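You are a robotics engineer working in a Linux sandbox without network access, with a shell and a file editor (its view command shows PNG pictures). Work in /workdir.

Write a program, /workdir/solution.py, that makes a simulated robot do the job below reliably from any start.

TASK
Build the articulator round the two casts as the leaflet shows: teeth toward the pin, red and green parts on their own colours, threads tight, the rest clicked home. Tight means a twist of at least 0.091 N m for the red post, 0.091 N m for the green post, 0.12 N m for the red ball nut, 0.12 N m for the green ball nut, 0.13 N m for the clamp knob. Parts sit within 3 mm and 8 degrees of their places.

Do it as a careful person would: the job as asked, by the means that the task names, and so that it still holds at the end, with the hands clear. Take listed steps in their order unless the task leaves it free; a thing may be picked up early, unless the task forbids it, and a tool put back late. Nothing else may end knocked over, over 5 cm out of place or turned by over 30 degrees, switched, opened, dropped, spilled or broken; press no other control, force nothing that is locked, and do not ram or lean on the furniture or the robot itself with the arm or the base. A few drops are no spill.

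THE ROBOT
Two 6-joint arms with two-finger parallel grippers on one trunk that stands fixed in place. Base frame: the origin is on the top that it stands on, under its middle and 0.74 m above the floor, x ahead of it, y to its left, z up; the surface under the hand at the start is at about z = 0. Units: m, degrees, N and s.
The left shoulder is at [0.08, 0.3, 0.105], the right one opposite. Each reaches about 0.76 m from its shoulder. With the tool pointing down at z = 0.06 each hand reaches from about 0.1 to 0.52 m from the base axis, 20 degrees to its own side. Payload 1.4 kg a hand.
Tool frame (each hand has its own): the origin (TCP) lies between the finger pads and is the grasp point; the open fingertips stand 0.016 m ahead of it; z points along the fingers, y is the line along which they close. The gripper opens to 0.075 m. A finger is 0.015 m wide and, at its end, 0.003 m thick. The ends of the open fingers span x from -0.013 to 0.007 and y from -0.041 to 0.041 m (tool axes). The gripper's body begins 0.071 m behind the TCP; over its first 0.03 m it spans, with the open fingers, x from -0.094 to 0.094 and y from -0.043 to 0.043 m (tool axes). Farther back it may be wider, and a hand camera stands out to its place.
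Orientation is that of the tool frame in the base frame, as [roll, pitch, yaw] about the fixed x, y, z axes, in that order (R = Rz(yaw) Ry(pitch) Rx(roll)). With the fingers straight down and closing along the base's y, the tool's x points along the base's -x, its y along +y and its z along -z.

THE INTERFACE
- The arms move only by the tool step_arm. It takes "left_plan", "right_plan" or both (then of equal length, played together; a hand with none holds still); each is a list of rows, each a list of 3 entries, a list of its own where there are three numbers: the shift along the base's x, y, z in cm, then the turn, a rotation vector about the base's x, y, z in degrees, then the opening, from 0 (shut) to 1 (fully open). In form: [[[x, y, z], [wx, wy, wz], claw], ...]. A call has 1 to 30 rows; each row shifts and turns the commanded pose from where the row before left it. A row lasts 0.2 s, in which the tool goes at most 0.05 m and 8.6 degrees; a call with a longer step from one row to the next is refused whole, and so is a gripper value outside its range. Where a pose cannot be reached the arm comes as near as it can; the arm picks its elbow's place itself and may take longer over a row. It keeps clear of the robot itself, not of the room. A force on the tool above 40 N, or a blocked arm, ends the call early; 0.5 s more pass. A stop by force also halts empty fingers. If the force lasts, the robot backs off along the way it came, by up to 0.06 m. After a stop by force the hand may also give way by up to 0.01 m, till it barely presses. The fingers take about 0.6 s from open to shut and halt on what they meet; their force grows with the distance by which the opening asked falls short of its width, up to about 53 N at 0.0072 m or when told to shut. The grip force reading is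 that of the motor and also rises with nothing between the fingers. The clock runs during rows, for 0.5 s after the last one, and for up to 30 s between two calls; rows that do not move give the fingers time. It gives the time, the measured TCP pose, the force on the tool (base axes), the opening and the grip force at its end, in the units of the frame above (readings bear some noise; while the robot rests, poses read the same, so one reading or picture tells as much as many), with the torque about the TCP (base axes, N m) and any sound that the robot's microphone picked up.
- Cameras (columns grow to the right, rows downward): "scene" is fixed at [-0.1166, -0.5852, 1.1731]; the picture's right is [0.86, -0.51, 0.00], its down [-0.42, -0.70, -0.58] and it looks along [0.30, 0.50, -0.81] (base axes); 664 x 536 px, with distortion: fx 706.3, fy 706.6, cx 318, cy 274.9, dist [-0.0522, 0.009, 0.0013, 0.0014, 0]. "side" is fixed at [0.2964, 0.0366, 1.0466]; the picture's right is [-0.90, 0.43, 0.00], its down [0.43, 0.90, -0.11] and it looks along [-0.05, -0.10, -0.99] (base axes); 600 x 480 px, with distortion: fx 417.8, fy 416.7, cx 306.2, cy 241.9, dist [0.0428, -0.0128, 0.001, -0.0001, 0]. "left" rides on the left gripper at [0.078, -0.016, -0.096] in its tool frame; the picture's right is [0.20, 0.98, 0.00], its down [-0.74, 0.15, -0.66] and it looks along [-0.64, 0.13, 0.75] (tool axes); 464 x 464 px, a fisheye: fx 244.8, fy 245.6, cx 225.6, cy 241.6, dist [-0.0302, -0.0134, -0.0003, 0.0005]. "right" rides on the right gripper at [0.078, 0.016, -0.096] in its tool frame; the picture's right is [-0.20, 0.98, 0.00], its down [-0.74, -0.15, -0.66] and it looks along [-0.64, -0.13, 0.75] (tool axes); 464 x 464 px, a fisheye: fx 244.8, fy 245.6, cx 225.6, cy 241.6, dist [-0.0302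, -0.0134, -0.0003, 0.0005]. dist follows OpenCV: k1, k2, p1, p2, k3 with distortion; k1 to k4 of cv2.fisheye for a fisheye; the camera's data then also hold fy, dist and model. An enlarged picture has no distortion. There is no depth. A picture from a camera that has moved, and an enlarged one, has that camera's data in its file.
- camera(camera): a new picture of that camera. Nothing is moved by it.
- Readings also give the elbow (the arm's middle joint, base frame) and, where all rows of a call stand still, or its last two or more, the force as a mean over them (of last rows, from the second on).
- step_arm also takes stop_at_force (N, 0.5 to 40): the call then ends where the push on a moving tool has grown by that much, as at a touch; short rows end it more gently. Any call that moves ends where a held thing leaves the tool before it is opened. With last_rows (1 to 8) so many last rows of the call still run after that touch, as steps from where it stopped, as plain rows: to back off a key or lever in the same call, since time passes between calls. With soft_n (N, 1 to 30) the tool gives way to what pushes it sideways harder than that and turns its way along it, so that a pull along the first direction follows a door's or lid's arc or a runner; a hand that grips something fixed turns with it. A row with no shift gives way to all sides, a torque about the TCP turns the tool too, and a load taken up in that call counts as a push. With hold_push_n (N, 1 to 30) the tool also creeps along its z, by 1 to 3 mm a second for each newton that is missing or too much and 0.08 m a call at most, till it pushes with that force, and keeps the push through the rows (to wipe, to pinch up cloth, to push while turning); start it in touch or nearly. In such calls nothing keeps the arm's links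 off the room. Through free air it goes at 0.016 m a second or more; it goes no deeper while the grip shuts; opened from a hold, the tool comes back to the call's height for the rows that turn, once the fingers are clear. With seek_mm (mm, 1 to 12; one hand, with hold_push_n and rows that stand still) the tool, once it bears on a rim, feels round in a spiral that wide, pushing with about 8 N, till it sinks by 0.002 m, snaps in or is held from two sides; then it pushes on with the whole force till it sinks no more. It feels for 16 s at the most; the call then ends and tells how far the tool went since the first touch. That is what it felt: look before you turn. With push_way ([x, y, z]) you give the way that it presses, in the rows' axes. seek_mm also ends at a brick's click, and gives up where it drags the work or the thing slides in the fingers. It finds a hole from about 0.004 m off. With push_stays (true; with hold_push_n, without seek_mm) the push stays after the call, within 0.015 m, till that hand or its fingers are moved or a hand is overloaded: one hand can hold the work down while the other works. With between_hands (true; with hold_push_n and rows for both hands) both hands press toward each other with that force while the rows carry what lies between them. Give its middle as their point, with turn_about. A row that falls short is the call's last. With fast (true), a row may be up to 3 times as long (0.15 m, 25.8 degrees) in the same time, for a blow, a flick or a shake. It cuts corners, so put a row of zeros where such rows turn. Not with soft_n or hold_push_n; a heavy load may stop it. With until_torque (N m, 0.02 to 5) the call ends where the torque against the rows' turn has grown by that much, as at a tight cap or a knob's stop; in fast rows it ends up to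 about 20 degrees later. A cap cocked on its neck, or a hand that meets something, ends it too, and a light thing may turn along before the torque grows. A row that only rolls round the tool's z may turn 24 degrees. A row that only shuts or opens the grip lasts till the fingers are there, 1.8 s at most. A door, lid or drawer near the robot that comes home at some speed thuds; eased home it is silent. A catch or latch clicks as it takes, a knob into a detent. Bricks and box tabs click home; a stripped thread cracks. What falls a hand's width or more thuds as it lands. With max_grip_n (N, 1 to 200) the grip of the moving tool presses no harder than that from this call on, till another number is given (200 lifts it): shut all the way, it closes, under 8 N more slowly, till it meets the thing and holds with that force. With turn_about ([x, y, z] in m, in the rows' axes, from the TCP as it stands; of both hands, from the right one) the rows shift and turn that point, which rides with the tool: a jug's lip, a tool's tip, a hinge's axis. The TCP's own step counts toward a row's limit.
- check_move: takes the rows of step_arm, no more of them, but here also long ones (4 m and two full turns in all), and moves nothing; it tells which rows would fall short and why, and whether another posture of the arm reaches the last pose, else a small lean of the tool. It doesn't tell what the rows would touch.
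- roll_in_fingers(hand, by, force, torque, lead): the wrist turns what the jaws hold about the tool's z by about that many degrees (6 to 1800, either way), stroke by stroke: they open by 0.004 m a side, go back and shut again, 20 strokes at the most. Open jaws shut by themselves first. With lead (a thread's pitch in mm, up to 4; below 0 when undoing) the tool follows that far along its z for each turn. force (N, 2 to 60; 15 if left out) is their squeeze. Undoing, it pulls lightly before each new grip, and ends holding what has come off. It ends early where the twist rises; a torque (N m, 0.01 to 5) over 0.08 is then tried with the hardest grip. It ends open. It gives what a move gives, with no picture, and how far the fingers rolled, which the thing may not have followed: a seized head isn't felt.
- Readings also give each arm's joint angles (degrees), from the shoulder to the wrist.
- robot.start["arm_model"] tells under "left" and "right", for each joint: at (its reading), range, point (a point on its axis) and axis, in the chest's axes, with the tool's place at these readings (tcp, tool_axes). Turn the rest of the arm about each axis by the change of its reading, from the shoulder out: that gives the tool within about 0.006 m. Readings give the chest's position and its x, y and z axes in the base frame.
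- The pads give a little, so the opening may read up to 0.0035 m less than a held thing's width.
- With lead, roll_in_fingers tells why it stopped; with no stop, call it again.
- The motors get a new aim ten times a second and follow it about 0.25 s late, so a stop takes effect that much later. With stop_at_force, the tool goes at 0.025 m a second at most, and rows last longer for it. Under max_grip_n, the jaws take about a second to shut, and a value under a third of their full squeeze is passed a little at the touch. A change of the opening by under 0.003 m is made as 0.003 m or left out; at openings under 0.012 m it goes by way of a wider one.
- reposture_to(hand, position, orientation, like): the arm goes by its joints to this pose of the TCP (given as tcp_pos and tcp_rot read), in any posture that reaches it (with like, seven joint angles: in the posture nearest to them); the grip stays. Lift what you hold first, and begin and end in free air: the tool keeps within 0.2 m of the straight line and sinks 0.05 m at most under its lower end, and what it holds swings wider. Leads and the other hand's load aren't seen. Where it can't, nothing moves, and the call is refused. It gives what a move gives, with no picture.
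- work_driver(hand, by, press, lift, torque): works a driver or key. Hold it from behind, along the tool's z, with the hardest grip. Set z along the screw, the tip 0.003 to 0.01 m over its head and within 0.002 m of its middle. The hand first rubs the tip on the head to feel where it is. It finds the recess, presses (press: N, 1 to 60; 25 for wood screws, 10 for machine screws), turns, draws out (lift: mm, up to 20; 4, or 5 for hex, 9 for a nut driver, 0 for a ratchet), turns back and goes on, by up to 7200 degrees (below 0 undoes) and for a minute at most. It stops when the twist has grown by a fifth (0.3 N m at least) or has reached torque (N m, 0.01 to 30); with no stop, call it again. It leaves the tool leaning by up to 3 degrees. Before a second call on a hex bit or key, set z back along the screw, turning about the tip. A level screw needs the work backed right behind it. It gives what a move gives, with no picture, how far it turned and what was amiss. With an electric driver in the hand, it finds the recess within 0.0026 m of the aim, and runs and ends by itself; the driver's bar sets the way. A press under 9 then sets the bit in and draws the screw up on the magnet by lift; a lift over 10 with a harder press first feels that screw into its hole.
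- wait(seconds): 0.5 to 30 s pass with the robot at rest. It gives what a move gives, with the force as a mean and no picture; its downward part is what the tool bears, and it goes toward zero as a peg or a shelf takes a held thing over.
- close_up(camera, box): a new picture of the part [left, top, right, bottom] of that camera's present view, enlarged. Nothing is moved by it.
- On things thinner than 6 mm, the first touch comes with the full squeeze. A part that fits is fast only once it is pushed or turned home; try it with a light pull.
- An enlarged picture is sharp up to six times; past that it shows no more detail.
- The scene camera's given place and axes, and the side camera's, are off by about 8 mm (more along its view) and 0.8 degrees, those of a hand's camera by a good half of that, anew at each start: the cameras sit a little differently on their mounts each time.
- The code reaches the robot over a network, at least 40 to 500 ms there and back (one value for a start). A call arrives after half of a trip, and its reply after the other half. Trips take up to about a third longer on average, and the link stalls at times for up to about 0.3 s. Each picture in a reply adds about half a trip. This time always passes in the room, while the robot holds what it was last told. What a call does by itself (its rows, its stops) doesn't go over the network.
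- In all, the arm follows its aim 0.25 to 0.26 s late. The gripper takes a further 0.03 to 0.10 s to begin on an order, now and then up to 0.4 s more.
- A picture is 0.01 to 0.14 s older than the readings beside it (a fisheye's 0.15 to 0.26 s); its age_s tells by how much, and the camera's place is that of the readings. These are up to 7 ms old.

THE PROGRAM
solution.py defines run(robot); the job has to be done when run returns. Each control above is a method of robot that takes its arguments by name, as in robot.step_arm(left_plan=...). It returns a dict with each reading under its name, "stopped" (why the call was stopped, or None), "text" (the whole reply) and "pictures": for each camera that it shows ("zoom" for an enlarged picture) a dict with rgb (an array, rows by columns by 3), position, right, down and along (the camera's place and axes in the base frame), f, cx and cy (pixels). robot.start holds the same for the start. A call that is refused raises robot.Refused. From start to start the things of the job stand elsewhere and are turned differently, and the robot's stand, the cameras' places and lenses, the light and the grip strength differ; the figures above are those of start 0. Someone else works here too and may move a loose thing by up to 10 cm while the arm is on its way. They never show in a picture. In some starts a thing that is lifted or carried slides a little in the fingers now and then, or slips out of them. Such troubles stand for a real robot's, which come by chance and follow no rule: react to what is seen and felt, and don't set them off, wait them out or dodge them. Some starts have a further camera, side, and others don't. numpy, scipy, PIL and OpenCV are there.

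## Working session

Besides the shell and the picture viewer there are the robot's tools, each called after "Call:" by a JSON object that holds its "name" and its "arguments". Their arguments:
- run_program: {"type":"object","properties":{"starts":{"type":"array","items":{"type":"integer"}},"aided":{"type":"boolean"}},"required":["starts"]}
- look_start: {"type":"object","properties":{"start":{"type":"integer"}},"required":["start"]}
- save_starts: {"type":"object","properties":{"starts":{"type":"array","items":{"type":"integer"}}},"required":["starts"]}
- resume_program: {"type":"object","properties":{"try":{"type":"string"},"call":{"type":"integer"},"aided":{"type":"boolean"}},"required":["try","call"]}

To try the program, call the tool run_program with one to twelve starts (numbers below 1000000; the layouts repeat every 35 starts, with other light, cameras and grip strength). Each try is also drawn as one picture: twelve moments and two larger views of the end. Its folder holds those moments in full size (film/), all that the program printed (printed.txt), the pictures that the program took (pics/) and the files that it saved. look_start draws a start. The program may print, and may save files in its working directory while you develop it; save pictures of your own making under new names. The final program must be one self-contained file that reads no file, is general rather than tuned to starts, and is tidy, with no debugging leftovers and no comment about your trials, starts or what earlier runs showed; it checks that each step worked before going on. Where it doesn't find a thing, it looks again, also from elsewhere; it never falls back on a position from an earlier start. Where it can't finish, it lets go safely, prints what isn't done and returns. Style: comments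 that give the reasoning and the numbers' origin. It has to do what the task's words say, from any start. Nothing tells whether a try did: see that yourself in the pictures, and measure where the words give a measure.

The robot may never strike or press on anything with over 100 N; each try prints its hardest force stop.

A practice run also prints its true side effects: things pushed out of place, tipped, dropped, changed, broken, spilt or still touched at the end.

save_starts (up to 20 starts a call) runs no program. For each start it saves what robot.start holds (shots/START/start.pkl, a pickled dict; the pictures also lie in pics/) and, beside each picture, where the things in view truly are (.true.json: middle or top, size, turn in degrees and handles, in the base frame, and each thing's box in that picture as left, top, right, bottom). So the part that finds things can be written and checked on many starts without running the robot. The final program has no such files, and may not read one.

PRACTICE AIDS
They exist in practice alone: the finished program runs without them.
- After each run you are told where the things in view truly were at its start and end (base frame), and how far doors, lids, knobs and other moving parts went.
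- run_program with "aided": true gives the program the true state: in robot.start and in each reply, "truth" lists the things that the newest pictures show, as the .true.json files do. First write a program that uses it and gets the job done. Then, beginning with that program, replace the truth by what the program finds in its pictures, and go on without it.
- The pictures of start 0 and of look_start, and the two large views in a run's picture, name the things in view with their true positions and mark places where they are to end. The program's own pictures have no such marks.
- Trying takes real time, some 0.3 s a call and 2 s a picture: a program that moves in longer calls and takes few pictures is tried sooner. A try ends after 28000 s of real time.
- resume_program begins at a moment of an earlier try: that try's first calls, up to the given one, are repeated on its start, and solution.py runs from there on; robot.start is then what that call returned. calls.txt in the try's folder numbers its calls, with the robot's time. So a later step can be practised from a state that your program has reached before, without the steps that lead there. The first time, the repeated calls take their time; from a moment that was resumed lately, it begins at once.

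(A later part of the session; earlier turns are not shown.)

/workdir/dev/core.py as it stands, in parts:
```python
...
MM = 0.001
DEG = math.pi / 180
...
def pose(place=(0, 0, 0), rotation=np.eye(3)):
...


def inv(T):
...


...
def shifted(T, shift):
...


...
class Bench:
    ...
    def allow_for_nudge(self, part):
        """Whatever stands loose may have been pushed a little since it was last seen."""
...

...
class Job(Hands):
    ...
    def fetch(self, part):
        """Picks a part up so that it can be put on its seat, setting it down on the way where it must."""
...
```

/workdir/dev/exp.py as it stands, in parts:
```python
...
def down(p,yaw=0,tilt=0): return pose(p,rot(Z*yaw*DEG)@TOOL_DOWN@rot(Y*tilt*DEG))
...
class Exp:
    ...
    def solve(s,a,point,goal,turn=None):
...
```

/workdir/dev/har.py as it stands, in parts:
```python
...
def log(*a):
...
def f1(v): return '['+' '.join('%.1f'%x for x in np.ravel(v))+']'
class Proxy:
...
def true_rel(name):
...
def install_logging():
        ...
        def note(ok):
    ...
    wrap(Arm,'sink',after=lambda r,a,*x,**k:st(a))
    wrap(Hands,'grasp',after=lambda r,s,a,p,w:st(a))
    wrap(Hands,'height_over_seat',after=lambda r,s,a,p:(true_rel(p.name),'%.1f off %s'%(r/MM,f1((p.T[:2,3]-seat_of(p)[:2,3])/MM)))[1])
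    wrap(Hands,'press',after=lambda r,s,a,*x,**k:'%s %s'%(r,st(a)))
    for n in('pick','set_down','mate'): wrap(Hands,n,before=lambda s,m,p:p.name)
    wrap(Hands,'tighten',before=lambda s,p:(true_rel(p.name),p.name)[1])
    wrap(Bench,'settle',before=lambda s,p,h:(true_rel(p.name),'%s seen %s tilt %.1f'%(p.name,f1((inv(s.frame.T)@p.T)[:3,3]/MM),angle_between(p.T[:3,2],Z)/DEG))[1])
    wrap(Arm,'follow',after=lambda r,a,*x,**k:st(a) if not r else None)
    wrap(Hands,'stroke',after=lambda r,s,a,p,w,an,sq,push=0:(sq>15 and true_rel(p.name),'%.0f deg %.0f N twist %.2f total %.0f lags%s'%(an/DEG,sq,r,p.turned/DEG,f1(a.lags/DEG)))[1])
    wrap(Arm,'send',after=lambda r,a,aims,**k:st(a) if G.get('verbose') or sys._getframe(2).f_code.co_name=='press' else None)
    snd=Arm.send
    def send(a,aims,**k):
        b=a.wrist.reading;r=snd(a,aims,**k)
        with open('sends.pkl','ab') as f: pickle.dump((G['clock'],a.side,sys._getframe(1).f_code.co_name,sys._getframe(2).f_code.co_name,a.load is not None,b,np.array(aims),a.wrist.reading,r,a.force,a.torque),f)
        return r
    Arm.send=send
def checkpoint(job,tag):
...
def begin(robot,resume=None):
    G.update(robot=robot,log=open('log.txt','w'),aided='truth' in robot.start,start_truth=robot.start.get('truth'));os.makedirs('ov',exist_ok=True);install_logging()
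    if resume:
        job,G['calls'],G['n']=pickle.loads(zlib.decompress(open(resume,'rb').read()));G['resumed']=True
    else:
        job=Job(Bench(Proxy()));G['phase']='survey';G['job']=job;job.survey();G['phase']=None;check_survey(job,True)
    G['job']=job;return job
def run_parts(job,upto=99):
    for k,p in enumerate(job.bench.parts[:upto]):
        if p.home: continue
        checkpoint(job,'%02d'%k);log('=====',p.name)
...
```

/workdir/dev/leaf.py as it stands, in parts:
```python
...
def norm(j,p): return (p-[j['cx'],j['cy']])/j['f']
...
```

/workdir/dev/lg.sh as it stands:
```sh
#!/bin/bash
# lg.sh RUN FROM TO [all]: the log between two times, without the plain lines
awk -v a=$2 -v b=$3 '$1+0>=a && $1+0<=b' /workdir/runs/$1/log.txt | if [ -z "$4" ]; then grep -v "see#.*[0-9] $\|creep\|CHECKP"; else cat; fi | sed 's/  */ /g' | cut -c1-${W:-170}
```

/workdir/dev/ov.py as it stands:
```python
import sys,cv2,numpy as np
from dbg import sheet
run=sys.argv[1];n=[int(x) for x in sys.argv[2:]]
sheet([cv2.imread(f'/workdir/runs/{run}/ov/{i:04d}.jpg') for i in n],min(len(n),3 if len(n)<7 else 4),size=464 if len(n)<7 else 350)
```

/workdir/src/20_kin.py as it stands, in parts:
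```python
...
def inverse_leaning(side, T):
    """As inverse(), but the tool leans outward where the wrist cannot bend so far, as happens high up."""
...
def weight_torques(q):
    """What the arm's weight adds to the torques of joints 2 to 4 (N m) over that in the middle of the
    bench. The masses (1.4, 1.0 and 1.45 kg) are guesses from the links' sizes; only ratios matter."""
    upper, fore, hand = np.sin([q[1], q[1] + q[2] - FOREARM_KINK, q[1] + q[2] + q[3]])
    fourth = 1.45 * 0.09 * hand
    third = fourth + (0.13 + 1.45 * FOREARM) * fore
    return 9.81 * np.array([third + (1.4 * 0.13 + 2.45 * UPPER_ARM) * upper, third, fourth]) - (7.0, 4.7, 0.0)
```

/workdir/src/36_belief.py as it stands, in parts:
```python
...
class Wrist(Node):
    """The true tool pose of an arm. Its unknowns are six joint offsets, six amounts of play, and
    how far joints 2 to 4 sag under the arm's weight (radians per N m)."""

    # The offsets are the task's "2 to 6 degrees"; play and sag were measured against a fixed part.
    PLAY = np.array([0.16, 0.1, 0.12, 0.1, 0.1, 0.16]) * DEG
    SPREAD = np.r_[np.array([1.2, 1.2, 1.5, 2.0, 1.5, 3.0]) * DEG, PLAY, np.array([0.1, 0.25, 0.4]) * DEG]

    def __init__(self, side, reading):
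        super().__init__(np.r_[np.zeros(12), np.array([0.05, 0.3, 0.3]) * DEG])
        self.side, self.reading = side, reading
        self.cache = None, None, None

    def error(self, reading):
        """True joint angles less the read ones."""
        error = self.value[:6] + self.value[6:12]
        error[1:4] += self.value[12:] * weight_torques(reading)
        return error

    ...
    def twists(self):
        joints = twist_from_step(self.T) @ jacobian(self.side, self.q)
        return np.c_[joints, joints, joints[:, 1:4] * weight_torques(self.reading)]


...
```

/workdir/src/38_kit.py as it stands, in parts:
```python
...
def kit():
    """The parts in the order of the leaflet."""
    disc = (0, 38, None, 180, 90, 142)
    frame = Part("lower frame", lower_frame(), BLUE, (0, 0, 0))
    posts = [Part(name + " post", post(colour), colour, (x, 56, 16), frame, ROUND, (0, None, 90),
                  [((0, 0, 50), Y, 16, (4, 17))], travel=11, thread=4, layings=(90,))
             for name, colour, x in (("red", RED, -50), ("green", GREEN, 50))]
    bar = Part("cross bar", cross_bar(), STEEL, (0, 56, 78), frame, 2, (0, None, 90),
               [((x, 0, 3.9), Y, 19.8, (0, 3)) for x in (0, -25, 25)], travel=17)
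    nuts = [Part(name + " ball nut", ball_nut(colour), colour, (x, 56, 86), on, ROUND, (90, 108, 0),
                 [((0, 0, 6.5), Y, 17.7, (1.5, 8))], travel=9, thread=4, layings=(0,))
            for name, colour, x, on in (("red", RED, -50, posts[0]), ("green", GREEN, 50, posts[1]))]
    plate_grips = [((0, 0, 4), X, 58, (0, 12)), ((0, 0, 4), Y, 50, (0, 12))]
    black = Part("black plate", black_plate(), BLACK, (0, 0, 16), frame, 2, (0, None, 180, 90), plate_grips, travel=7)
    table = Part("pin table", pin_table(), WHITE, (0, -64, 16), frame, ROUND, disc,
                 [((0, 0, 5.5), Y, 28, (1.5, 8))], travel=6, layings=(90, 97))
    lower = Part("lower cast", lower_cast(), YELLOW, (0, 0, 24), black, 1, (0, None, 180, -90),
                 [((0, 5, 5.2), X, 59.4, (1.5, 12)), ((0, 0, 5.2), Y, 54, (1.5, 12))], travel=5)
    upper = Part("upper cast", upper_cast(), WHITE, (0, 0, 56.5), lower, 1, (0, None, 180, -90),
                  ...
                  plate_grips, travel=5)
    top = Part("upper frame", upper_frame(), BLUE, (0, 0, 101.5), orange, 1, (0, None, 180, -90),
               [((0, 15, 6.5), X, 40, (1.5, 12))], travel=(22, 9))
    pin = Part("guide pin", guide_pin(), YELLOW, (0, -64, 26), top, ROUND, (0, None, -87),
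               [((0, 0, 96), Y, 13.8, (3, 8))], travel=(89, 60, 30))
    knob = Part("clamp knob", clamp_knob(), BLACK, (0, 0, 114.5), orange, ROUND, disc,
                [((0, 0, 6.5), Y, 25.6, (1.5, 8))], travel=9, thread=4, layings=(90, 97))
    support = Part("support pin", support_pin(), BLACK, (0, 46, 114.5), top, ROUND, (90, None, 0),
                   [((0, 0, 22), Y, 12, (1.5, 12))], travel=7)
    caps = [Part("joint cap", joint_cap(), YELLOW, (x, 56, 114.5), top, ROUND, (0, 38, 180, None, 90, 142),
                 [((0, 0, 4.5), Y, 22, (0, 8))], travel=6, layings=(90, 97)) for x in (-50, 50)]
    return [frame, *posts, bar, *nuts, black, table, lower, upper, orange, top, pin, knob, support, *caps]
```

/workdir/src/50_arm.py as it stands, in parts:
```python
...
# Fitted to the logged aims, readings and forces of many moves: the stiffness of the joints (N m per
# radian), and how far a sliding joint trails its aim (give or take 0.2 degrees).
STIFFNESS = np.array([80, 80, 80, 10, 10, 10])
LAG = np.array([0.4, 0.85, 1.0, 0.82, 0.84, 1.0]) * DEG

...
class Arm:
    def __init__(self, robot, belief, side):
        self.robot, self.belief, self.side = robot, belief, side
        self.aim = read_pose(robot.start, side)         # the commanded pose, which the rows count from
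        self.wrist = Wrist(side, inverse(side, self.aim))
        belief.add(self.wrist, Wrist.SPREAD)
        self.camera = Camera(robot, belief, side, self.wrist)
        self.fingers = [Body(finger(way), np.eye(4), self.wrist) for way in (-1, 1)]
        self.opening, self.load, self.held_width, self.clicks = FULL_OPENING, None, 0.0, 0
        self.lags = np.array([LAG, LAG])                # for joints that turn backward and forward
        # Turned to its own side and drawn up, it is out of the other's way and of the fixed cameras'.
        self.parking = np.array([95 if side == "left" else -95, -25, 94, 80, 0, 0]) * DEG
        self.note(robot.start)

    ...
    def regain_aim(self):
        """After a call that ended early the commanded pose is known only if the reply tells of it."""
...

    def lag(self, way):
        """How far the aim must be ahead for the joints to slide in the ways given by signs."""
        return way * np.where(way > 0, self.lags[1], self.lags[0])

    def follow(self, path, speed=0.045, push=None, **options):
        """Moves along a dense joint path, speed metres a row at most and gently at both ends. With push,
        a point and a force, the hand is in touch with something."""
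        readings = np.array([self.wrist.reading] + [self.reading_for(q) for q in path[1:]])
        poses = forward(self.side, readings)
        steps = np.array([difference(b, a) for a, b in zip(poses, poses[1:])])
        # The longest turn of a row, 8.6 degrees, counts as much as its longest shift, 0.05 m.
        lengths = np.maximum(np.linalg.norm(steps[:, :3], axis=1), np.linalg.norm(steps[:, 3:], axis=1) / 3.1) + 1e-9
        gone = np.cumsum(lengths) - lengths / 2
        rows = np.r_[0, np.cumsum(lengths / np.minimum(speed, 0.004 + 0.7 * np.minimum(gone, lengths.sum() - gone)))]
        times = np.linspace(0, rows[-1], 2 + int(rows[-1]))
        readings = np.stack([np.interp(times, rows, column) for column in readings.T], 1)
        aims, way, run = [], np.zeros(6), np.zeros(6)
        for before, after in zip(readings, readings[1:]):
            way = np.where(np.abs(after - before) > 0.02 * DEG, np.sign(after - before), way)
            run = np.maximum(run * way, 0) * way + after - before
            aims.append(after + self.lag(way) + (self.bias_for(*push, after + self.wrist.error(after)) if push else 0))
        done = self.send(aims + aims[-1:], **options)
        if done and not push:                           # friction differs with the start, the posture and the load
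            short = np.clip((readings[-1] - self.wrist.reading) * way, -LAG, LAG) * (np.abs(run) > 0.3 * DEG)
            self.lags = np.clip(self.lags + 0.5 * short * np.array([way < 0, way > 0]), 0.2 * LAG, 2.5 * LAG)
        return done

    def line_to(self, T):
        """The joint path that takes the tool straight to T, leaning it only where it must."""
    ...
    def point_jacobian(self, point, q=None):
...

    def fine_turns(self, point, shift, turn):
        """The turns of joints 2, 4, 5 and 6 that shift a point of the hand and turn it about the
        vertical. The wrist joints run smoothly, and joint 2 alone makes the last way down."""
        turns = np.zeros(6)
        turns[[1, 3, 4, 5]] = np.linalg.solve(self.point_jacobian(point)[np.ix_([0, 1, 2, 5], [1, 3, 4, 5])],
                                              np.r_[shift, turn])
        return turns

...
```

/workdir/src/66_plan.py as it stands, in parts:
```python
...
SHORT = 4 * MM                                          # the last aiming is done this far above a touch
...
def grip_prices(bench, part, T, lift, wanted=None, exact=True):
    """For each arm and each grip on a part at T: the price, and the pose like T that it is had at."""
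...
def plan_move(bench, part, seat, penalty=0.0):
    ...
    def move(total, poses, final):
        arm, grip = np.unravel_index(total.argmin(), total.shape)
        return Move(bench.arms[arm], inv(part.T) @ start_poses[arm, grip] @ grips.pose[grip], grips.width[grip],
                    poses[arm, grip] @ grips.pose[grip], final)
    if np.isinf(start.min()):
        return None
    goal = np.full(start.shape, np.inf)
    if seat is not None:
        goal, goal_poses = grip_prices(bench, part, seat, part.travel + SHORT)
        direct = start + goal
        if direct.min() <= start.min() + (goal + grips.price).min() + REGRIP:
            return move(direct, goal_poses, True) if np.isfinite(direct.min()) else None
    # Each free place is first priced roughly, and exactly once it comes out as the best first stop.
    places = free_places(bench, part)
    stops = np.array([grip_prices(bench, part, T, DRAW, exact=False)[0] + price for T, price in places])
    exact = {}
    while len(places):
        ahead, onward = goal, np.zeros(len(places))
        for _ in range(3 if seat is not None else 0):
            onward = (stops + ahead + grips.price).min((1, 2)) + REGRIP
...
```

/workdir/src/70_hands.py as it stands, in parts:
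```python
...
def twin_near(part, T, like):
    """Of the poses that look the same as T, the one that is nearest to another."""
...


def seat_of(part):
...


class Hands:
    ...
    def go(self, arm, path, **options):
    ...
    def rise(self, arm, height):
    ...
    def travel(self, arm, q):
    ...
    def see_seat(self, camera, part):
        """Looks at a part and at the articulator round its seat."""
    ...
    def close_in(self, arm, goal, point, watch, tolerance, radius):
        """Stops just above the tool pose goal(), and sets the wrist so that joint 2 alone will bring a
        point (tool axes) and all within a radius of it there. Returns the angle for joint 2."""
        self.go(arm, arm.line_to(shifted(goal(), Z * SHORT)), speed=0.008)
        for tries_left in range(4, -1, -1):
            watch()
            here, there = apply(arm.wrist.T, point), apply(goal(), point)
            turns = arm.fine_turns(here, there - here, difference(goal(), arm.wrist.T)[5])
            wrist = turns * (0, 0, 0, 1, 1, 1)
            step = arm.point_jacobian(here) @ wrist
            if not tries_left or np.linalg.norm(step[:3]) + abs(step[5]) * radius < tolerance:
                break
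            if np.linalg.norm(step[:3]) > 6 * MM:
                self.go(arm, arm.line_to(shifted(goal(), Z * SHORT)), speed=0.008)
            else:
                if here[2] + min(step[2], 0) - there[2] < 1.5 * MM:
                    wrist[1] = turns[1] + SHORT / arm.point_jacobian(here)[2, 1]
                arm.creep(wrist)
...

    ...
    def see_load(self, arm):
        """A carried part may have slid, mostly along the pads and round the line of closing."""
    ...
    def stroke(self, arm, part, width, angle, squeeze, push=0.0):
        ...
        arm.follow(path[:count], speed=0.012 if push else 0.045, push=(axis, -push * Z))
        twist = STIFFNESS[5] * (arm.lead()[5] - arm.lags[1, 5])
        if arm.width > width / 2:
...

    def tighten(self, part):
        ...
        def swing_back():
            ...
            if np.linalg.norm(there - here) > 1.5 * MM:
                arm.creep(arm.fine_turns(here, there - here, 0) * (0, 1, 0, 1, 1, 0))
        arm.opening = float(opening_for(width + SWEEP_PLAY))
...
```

View /workdir/tmp/leaf.png

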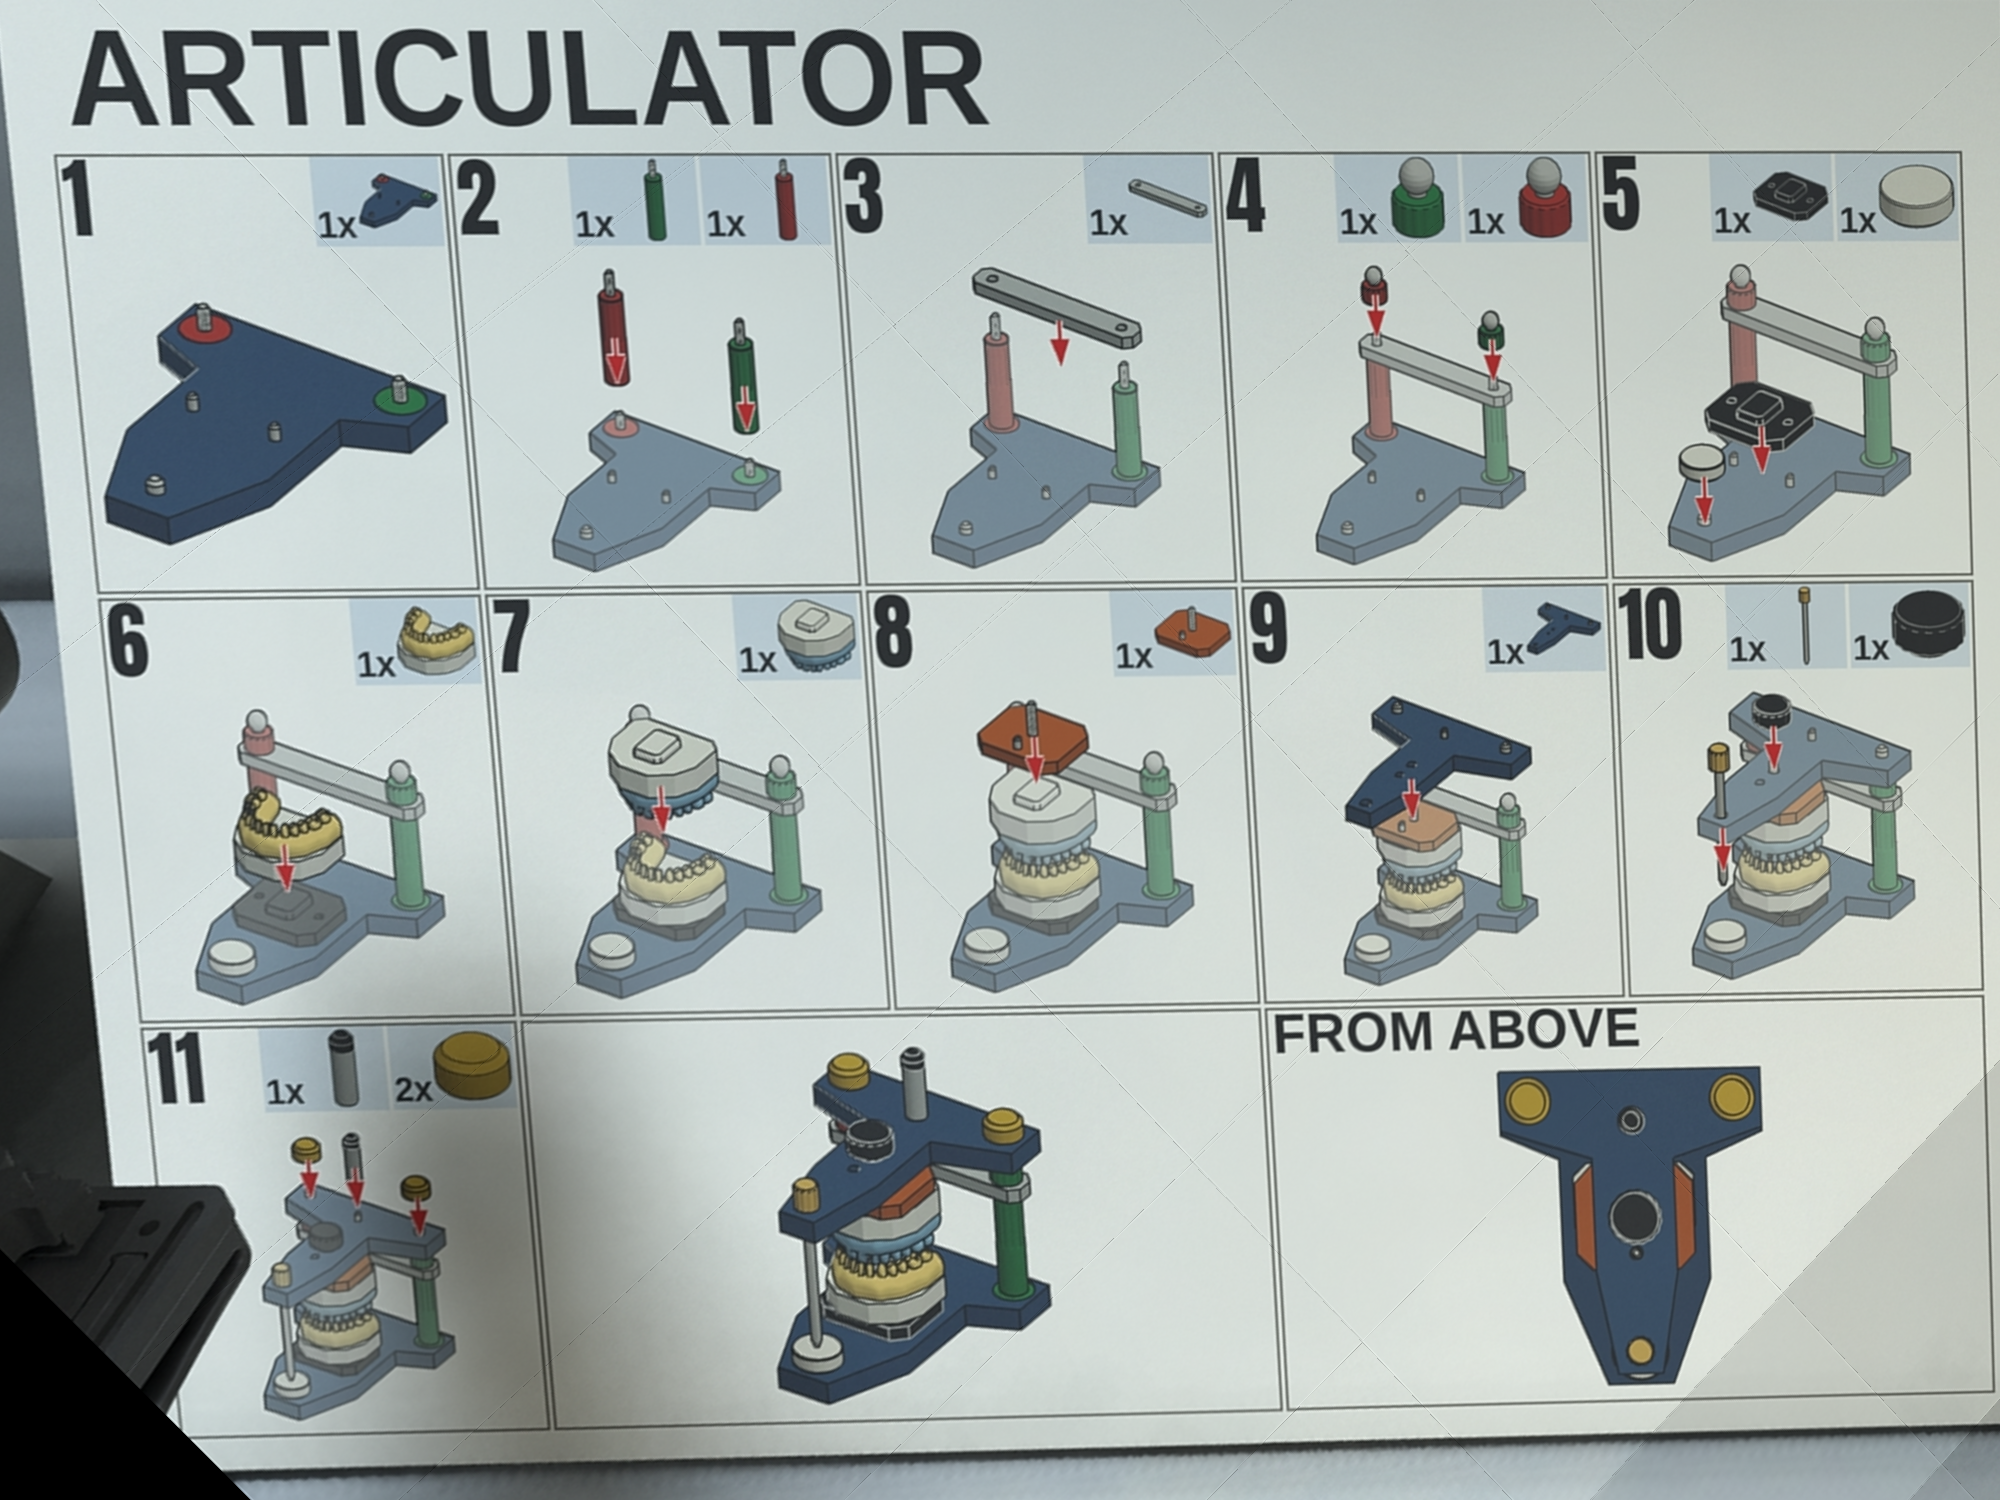

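```bash
cd /workdir; python3 - <<'E'
import re
def sub(f,a,b,n=1):
    s=open(f).read();assert s.count(a)>=1,(f,a);open(f,'w').write(s.replace(a,b) if n==0 else s.replace(a,b,n))
sub('src/20_kin.py','''    """What the arm's weight adds to the torques of joints 2 to 4 (N m) over that in the middle of the
    bench. The masses (1.4, 1.0 and 1.45 kg) are guesses from the links' sizes; only ratios matter."""''','''    """What the arm's weight asks of joints 2 to 4 (N m). The masses (1.4, 1.0 and 1.45 kg) are guesses
    from the links' sizes; only their ratios matter."""''')
sub('src/20_kin.py',' - (7.0, 4.7, 0.0)','')
sub('src/36_belief.py','''np.array([0.1, 0.25, 0.4]) * DEG]
''','''np.array([0.1, 0.25, 0.4]) * DEG]
    USUAL_TORQUES = (7.0, 4.7, 0.0)                     # over the middle of the bench
''')
sub('src/36_belief.py','self.value[12:] * weight_torques(reading)','self.value[12:] * (weight_torques(reading) - self.USUAL_TORQUES)')
sub('src/36_belief.py','joints[:, 1:4] * weight_torques(self.reading)]','joints[:, 1:4] * (weight_torques(self.reading) - self.USUAL_TORQUES)]')
sub('src/50_arm.py','''# radian), and how far a sliding joint trails its aim (give or take 0.2 degrees).
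STIFFNESS = np.array([80, 80, 80, 10, 10, 10])
LAG = np.array([0.4, 0.85, 1.0, 0.82, 0.84, 1.0]) * DEG''','''# radian), how far a sliding joint trails its aim (give or take 0.2 degrees), and how much farther
# joints 2 to 4 do for each N m that they bear.
STIFFNESS = np.array([80, 80, 80, 10, 10, 10])
LAG = np.array([0.53, 0.38, 0.5, 0.72, 0.88, 0.82]) * DEG
LAG_UNDER_LOAD = np.array([0.125, 0.125, 0.45]) * DEG''')
sub('src/50_arm.py','''        self.lags = np.array([LAG, LAG])                # for joints that turn backward and forward''','''        self.extra_lags = np.zeros((2, 6))              # learned, for joints that turn backward and forward''')
sub('src/50_arm.py','''    def lag(self, way):
        """How far the aim must be ahead for the joints to slide in the ways given by signs."""
        return way * np.where(way > 0, self.lags[1], self.lags[0])''','''    def lag(self, way, q=None):
        """How far the aim must be ahead for the joints to slide in the ways given by signs."""
        lag = LAG + np.where(way > 0, self.extra_lags[1], self.extra_lags[0])
        lag[1:4] += LAG_UNDER_LOAD * np.abs(weight_torques(self.wrist.reading if q is None else q))
        return way * lag''')
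sub('src/50_arm.py','after + self.lag(way) + (self','after + self.lag(way, after) + (self')
sub('src/50_arm.py','''            short = np.clip((readings[-1] - self.wrist.reading) * way, -LAG, LAG) * (np.abs(run) > 0.3 * DEG)
            self.lags = np.clip(self.lags + 0.5 * short * np.array([way < 0, way > 0]), 0.2 * LAG, 2.5 * LAG)''','''            short = (readings[-1] - self.wrist.reading) * way * (np.abs(run) > 0.3 * DEG)
            self.extra_lags = np.clip(self.extra_lags + 0.4 * short * np.array([way < 0, way > 0]), -0.6 * LAG, LAG)''')
sub('src/50_arm.py','''        """The turns of joints 2, 4, 5 and 6 that shift a point of the hand and turn it about the
        vertical. The wrist joints run smoothly, and joint 2 alone makes the last way down."""
        turns = np.zeros(6)
        turns[[1, 3, 4, 5]] = np.linalg.solve(self.point_jacobian(point)[np.ix_([0, 1, 2, 5], [1, 3, 4, 5])],
                                              np.r_[shift, turn])
        return turns''','''        """The turns of four joints that shift a point of the hand and turn it about the vertical. Joint 2
        makes the last way down; the others are the wrist's, which run smoothly, unless it leans far."""
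        matrix, options = self.point_jacobian(point)[[0, 1, 2, 5]], []
        for joints, price in (([1, 3, 4, 5], 1), ([1, 2, 4, 5], 3), ([0, 1, 3, 5], 3), ([0, 1, 2, 5], 5)):
            solver = np.linalg.pinv(matrix[:, joints])
            turns = np.zeros(6)
            turns[joints] = solver @ np.r_[shift, turn]
            options.append((price * np.linalg.norm(solver[:, :3]), turns))
        return min(options, key=lambda option: option[0])[1]''')
sub('src/70_hands.py','wrist = turns * (0, 0, 0, 1, 1, 1)','wrist = turns * (1, 0, 1, 1, 1, 1)')
sub('src/70_hands.py','* (0, 1, 0, 1, 1, 0))','* (1, 1, 1, 1, 1, 0))')
sub('src/70_hands.py','arm.lags[1, 5]','arm.lag(np.ones(6))[5]')
sub('src/66_plan.py','''        goal, goal_poses = grip_prices(bench, part, seat, part.travel + SHORT)
''','''        goal, goal_poses = grip_prices(bench, part, seat, part.travel + SHORT)
        # A leaning hand sees the seat badly, and its soft wrist cannot push straight down.
        goal += (np.arccos(-grips.pose[:, 2, 2].clip(-1, 1)) / (14 * DEG)) ** 2
''')
sub('src/38_kit.py','''[((0, 0, 22), Y, 12, (1.5, 12))], travel=7)''','''[((0, 0, 22), Y, 12, (1.5, 12))], travel=7, layings=(0,))''')
sub('src/38_kit.py','travel=9, thread=4, layings=(0,))','travel=9, thread=6, layings=(0,))')
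sub('dev/har.py','f1(a.lags/DEG)','f1(a.extra_lags/DEG)')
sub('dev/har.py',"G['resumed']=True\n","""G['resumed']=True
        for a in job.bench.arms:
            if not hasattr(a,'extra_lags'): a.extra_lags=np.zeros((2,6))
        for p,n in zip(job.bench.parts,kit()):
            for k,v in vars(n).items():
                if k not in('value','parent','on','score','home','turned') or not hasattr(p,k): setattr(p,k,v)
""")
E
python3 dev/build.py
cat > solution.py <<'E'
import sys; sys.path.insert(0,'/workdir/dev')
from har import *
def run(robot):
    st=int(os.getcwd().split('start')[-1])
    job=begin(robot,'/workdir/runs/022_start%d/ck_04.pkl'%st);B=job.bench;part=B.parts[4]
    move=job.fetch(part);arm=move.arm;checkpoint(job,'held')
    def goal(h): return shifted(twin_near(part,seat_of(part),move.place@part.value),Z*h)@inv(part.value)
    def watch(): job.see_seat(arm.camera,part)
    job.travel(arm,inverse_leaning(arm.side,goal(part.travel+.025)));job.see_load(arm);B.allow_for_nudge(B.frame);watch()
    for off in((0,0),(2.5,0),(0,2.5),(-2.5,0),(0,-3.5)):
        log('OFFSET',off)
        job.go(arm,arm.line_to(goal(part.travel+.012)),speed=.008);job.see_load(arm);B.allow_for_nudge(B.frame);watch()
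        a=job.close_in(arm,lambda:shifted(goal(part.travel),np.r_[off,0]*MM),part.value[:3,3],watch,.4*MM,0)
        true_rel(part.name)
        r=Proxy().step_arm(**{arm.side+'_plan':[[[0,0,0],[0,0,0],0]]*3},hold_push_n=10,seek_mm=5,push_way=[0,0,-1]);arm.note(r);log(st_(arm),[k for k in r if 'left' not in k and 'right' not in k])
        true_rel(part.name);arm.regain_aim()
        job.rise(arm,.015)
import har;st_=har.st
E
```

```text
(no output)
```

Call:
{"name": "resume_program", "arguments": {"try": "022_start20", "call": 584, "aided": true}}

```text
start 20: the program ran to its end; ended at 1073 s after 268 calls; force stops 0; side effects: ar ball red is still touched; picture: runs/024_start20/film.png
truly, at the start (base frame, m): lower articulator frame middle [0.218, -0.023, 0.014], turned -98.0 degrees; black mounting plate middle [0.148, 0.153, 0.007], turned 148.0 degrees; yellow lower cast middle [-0.014, 0.152, 0.017], turned -15.0 degrees; blue upper cast middle [0.24, -0.185, 0.021], turned 109.0 degrees; orange mounting plate middle [0.054, -0.137, 0.015], turned 156.0 degrees; cross bar middle [0.405, -0.06, 0.004], turned -12.0 degrees; upper articulator frame middle [0.337, 0.158, 0.01], turned -6.0 degrees; guide pin middle [0.364, -0.304, 0.061], turned -90.0 degrees; pin table middle [0.393, -0.031, 0.005], turned -119.0 degrees; red post middle [0.364, -0.136, 0.05], turned -90.0 degrees; green post middle [0.364, -0.178, 0.05], turned -90.0 degrees; red ball nut middle [0.459, -0.264, 0.009], turned 139.0 degrees; green ball nut middle [0.436, -0.171, 0.009], turned -177.0 degrees; clamp knob middle [0.151, -0.251, 0.007], turned 129.0 degrees; joint cap middle [0.238, -0.259, 0.006], turned 161.0 degrees; joint cap middle [0.406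, -0.101, 0.006], turned 59.0 degrees
truly, at the end (base frame, m): lower articulator frame middle [0.224, -0.013, 0.014], turned -107.0 degrees; black mounting plate middle [0.148, 0.153, 0.007], turned 148.0 degrees; yellow lower cast middle [-0.014, 0.152, 0.017], turned -15.0 degrees; blue upper cast middle [0.24, -0.185, 0.021], turned 109.0 degrees; orange mounting plate middle [0.054, -0.137, 0.015], turned 156.0 degrees; cross bar middle [0.283, -0.032, 0.082], turned 73.0 degrees; upper articulator frame middle [0.337, 0.158, 0.01], turned -6.0 degrees; guide pin middle [0.364, -0.304, 0.061], turned -90.0 degrees; pin table middle [0.393, -0.031, 0.005], turned -119.0 degrees; red post middle [0.297, 0.016, 0.056], turned -75.0 degrees; green post middle [0.267, -0.079, 0.056], turned 34.0 degrees; red ball nut middle [0.301, 0.006, 0.119], turned 82.0 degrees; green ball nut middle [0.436, -0.171, 0.009], turned -177.0 degrees; clamp knob middle [0.151, -0.251, 0.007], turned 129.0 degrees; joint cap middle [0.238, -0.259, 0.006], turned 161.0 degrees; joint cap middle [0.406, -0.101, 0.006], turned 59.0 degrees
```

```bash
cd /workdir; W=330 dev/lg.sh 024_start20 700 1100; grep CHECK runs/024_start20/log.txt
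```

```text
 756.3 travel = right p[453.3 -277.5 53.9] F[1.3 -1.8 3.2] Mz0.08 w26.8
 756.3 pick red ball nut
 775.7 close_in = J2 0.65 rest [-0.6 -0.4 0.0] tilt 0.8 p[455.0 -278.0 22.5] F[-4.1 -0.3 -1.4] Mz-0.01 w26.8
 778.6 grasp = p[454.5 -277.8 19.0] F[-0.5 0.6 -0.2] Mz0.01 w16.7
 780.5 set_down red ball nut
 785.6 travel = right p[121.3 -68.4 53.4] F[1.0 -0.2 3.2] Mz0.07 w16.7
 789.3 sink = p[122.4 -70.0 22.4] F[-1.3 -5.3 4.0] Mz0.02 w16.7
 792.6 plan red ball nut left final=True tilt 44>45 take[0.0 3.8 2.7] q[-94 28 98 59 -44 -97]>[-27 14 113 49 45 -95] 1.3s
 805.1 travel = left p[114.4 -69.0 55.5] F[-0.2 -1.2 3.8] Mz-0.05 w27.3
 805.1 pick red ball nut
 807.1 see#146 le red ball nut 0.36 su0.3 d[-0.2 -0.6 -0.1] 0.1 REJ
 812.9 see#147 le red ball nut 0.35 su0.9 d[0.9 1.0 1.0] 0.2 REJ
 823.6 see#149 le red ball nut 0.35 su0.1 d[-0.0 -0.1 0.1] 0.0 REJ
 823.6 close_in = J2 0.45 rest [0.5 0.1 0.3] tilt 0.6 p[114.2 -70.7 20.5] F[-0.4 -1.2 -0.5] Mz0.01 w27.3
 827.4 grasp = p[113.9 -69.3 19.6] F[0.9 3.7 -0.7] Mz0.00 w16.7
 829.2 see#150 le red ball nut 0.35 su0.5 d[0.2 -0.0 0.9] 1.1 REJ
 834.5 travel = left p[289.3 19.8 130.7] F[-0.4 -0.9 2.4] Mz0.00 w16.7
 834.5 OFFSET (0, 0)
 861.7 close_in = J2 0.31 rest [1.5 -0.1 -0.8] tilt 2.4 p[288.2 18.7 110.0] F[2.9 1.0 -0.6] Mz-0.05 w16.7
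 861.7 TRUE red ball nut rel [-48.0 55.2 108.0] yaw -171 tilt 2 z [95.0 121.0] frame [220.0 -16.0] -104.0
 880.4 >> the left tool went since the first touch: [0.001, 0.0008, -0.0036]
 880.4 p[288.7 19.7 102.0] F[4.5 10.1 12.1] Mz-0.09 w16.7 ['stopped', 'text', 'clock', 'chest position', 'chest axes', 'truth', 'pictures']
 880.4 TRUE red ball nut rel [-50.5 56.0 104.0] yaw -169 tilt 0 z [92.0 117.0] frame [220.0 -17.0] -105.0
 882.8 OFFSET (2.5, 0)
 884.6 see#168 le red ball nut 0.31 su1.0 d[0.2 0.3 0.4] 4.2 REJ
 907.9 close_in = J2 0.44 rest [1.0 -0.3 -0.3] tilt 0.8 p[291.6 18.0 109.8] F[-0.3 -0.5 -0.4] Mz0.01 w16.7
 907.9 TRUE red ball nut rel [-48.8 57.5 108.0] yaw -170 tilt 2 z [95.0 121.0] frame [220.0 -17.0] -105.0
 926.7 >> the left tool went since the first touch: [0.0001, -0.0021, -0.0003]
 926.7 p[290.5 13.2 104.5] F[7.4 4.8 9.1] Mz-0.02 w16.7 ['stopped', 'text', 'clock', 'chest position', 'chest axes', 'truth', 'pictures']
 926.7 TRUE red ball nut rel [-44.3 59.7 109.0] yaw -169 tilt 10 z [95.0 122.0] frame [220.0 -17.0] -105.0
 929.1 OFFSET (0, 2.5)
 931.5 see#182 le red ball nut 0.35 su0.1 d[-0.0 -0.0 0.2] 0.1 REJ
 945.4 see#190 le red ball nut 0.30 su0.2 d[-0.0 -0.0 -0.0] 0.3 REJ
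 951.3 see#192 le red ball nut 0.31 su0.1 d[0.0 -0.0 -0.0] 0.2 REJ
 957.3 see#194 le red ball nut 0.29 su0.2 d[0.0 -0.0 -0.0] 0.5 REJ
 957.3 close_in = J2 0.37 rest [1.0 -0.0 -0.7] tilt 2.0 p[288.7 21.4 109.8] F[2.1 -0.2 -0.2] Mz0.02 w16.7
 957.3 TRUE red ball nut rel [-49.8 55.3 108.0] yaw -171 tilt 0 z [96.0 120.0] frame [220.0 -16.0] -103.0
 976.0 >> the left tool went since the first touch: [0.0048, -0.0015, -0.0015]
 976.0 p[293.6 20.6 101.5] F[1.2 6.5 10.7] Mz-0.11 w16.7 ['stopped', 'text', 'clock', 'chest position', 'chest axes', 'truth', 'pictures']
 976.0 TRUE red ball nut rel [-49.9 58.8 105.0] yaw -171 tilt 2 z [92.0 117.0] frame [221.0 -16.0] -104.0
 978.4 OFFSET (-2.5, 0)
 980.4 see#196 le red ball nut 0.32 su1.3 d[0.4 0.7 0.9] 5.2 REJ
1001.2 close_in = J2 0.84 rest [0.9 -0.5 0.2] tilt 1.0 p[288.1 21.0 109.5] F[0.1 0.4 0.4] Mz0.02 w16.7
1001.2 TRUE red ball nut rel [-48.5 52.4 109.0] yaw -169 tilt 1 z [97.0 122.0] frame [221.0 -16.0] -105.0
1020.4 >> the left tool went since the first touch: [0.0019, -0.0065, -0.0016]
1020.4 p[289.0 11.6 101.5] F[-2.9 1.3 10.5] Mz0.04 w16.9 ['stopped', 'text', 'clock', 'chest position', 'chest axes', 'truth', 'pictures']
1020.4 TRUE red ball nut rel [-40.6 57.6 107.0] yaw -169 tilt 8 z [94.0 121.0] frame [221.0 -16.0] -105.0
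1022.8 OFFSET (0, -3.5)
1025.4 see#210 le red ball nut 0.35 su0.4 d[0.2 0.3 0.4] 1.8 REJ
1051.2 close_in = J2 1.52 rest [0.5 -0.0 -0.5] tilt 1.5 p[292.0 14.6 113.1] F[-0.8 -0.9 -0.6] Mz-0.01 w16.7
1051.2 TRUE red ball nut rel [-43.7 57.8 113.0] yaw -169 tilt 2 z [100.0 125.0] frame [221.0 -16.0] -105.0
1070.7 >> the left tool went since the first touch: [0.0075, -0.0021, -0.0012]
1070.7 p[301.7 12.0 101.8] F[-8.1 0.7 10.9] Mz-0.02 w16.7 ['stopped', 'text', 'clock', 'chest position', 'chest axes', 'truth', 'pictures']
1070.7 TRUE red ball nut rel [-41.7 65.6 107.0] yaw -173 tilt 9 z [93.0 122.0] frame [222.0 -16.0] -105.0
 829.2 CHECKPOINT held call 654 cpu 5
```

```bash
cd /workdir; W=120 dev/lg.sh 024_start20 829 862 all | head -50; cd dev; python3 ov.py 024_start20 146 150 153 164 165 182
```

```text
 829.2 see#150 le red ball nut 0.35 su0.5 d[0.2 -0.0 0.9] 1.1 REJ
 829.2 see#151 le red ball nut 0.43 su0.4 d[-0.6 -0.0 1.5] 0.7 
 829.2 CHECKPOINT held call 654 cpu 5
 834.5 travel = left p[289.3 19.8 130.7] F[-0.4 -0.9 2.4] Mz0.00 w16.7
 834.5 see#152 le red ball nut 0.40 su0.2 d[-0.1 -0.0 -0.1] 0.1 
 834.5 see#153 le red ball nut 0.49 su0.2 d[-0.0 -0.0 0.1] 1.6 
 834.5 see#154 le lower frame 0.62 su1.2 d[1.6 -0.6 2.6] 0.5 
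 834.5 OFFSET (0, 0)
 836.2 see#155 le red ball nut 0.39 su0.2 d[0.0 0.1 0.4] 0.4 
 836.2 see#156 le red ball nut 0.50 su0.1 d[-0.0 0.0 -0.1] 0.1 
 836.2 see#157 le lower frame 0.65 su0.7 d[0.6 0.0 0.6] 0.1 
 837.8 see#158 le red ball nut 0.49 su0.2 d[-0.0 0.0 -0.0] 0.1 
 837.8 see#159 le lower frame 0.64 su0.8 d[0.1 0.1 -0.3] 0.1 
 843.8 creep = [0.0 0.0 0.0 0.5 -0.5 -0.2]
 843.8 see#160 le red ball nut 0.47 su0.1 d[-0.0 0.0 -0.0] 0.1 
 843.8 see#161 le lower frame 0.67 su1.0 d[-1.5 -1.3 1.0] 0.3 
 849.7 creep = [0.0 0.0 0.0 -0.2 -0.2 0.2]
 849.7 see#162 le red ball nut 0.49 su0.1 d[-0.0 0.0 -0.0] 0.1 
 849.7 see#163 le lower frame 0.67 su0.5 d[-0.4 -0.1 0.3] 0.1 
 855.8 creep = [0.0 0.0 0.0 -0.2 -0.1 0.4]
 855.8 see#164 le red ball nut 0.49 su0.1 d[-0.0 0.0 -0.0] 0.1 
 855.8 see#165 le lower frame 0.68 su0.4 d[0.1 -0.2 0.1] 0.2 
 861.7 creep = [0.0 0.0 0.0 0.2 -0.2 0.8]
 861.7 see#166 le red ball nut 0.49 su0.1 d[-0.0 0.0 -0.0] 0.0 
 861.7 see#167 le lower frame 0.69 su0.4 d[-0.2 -0.5 0.2] 0.1 
 861.7 close_in = J2 0.31 rest [1.5 -0.1 -0.8] tilt 2.4 p[288.2 18.7 110.0] F[2.9 1.0 -0.6] Mz-0.05 w16.7
 861.7 TRUE red ball nut rel [-48.0 55.2 108.0] yaw -171 tilt 2 z [95.0 121.0] frame [220.0 -16.0] -104.0
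```

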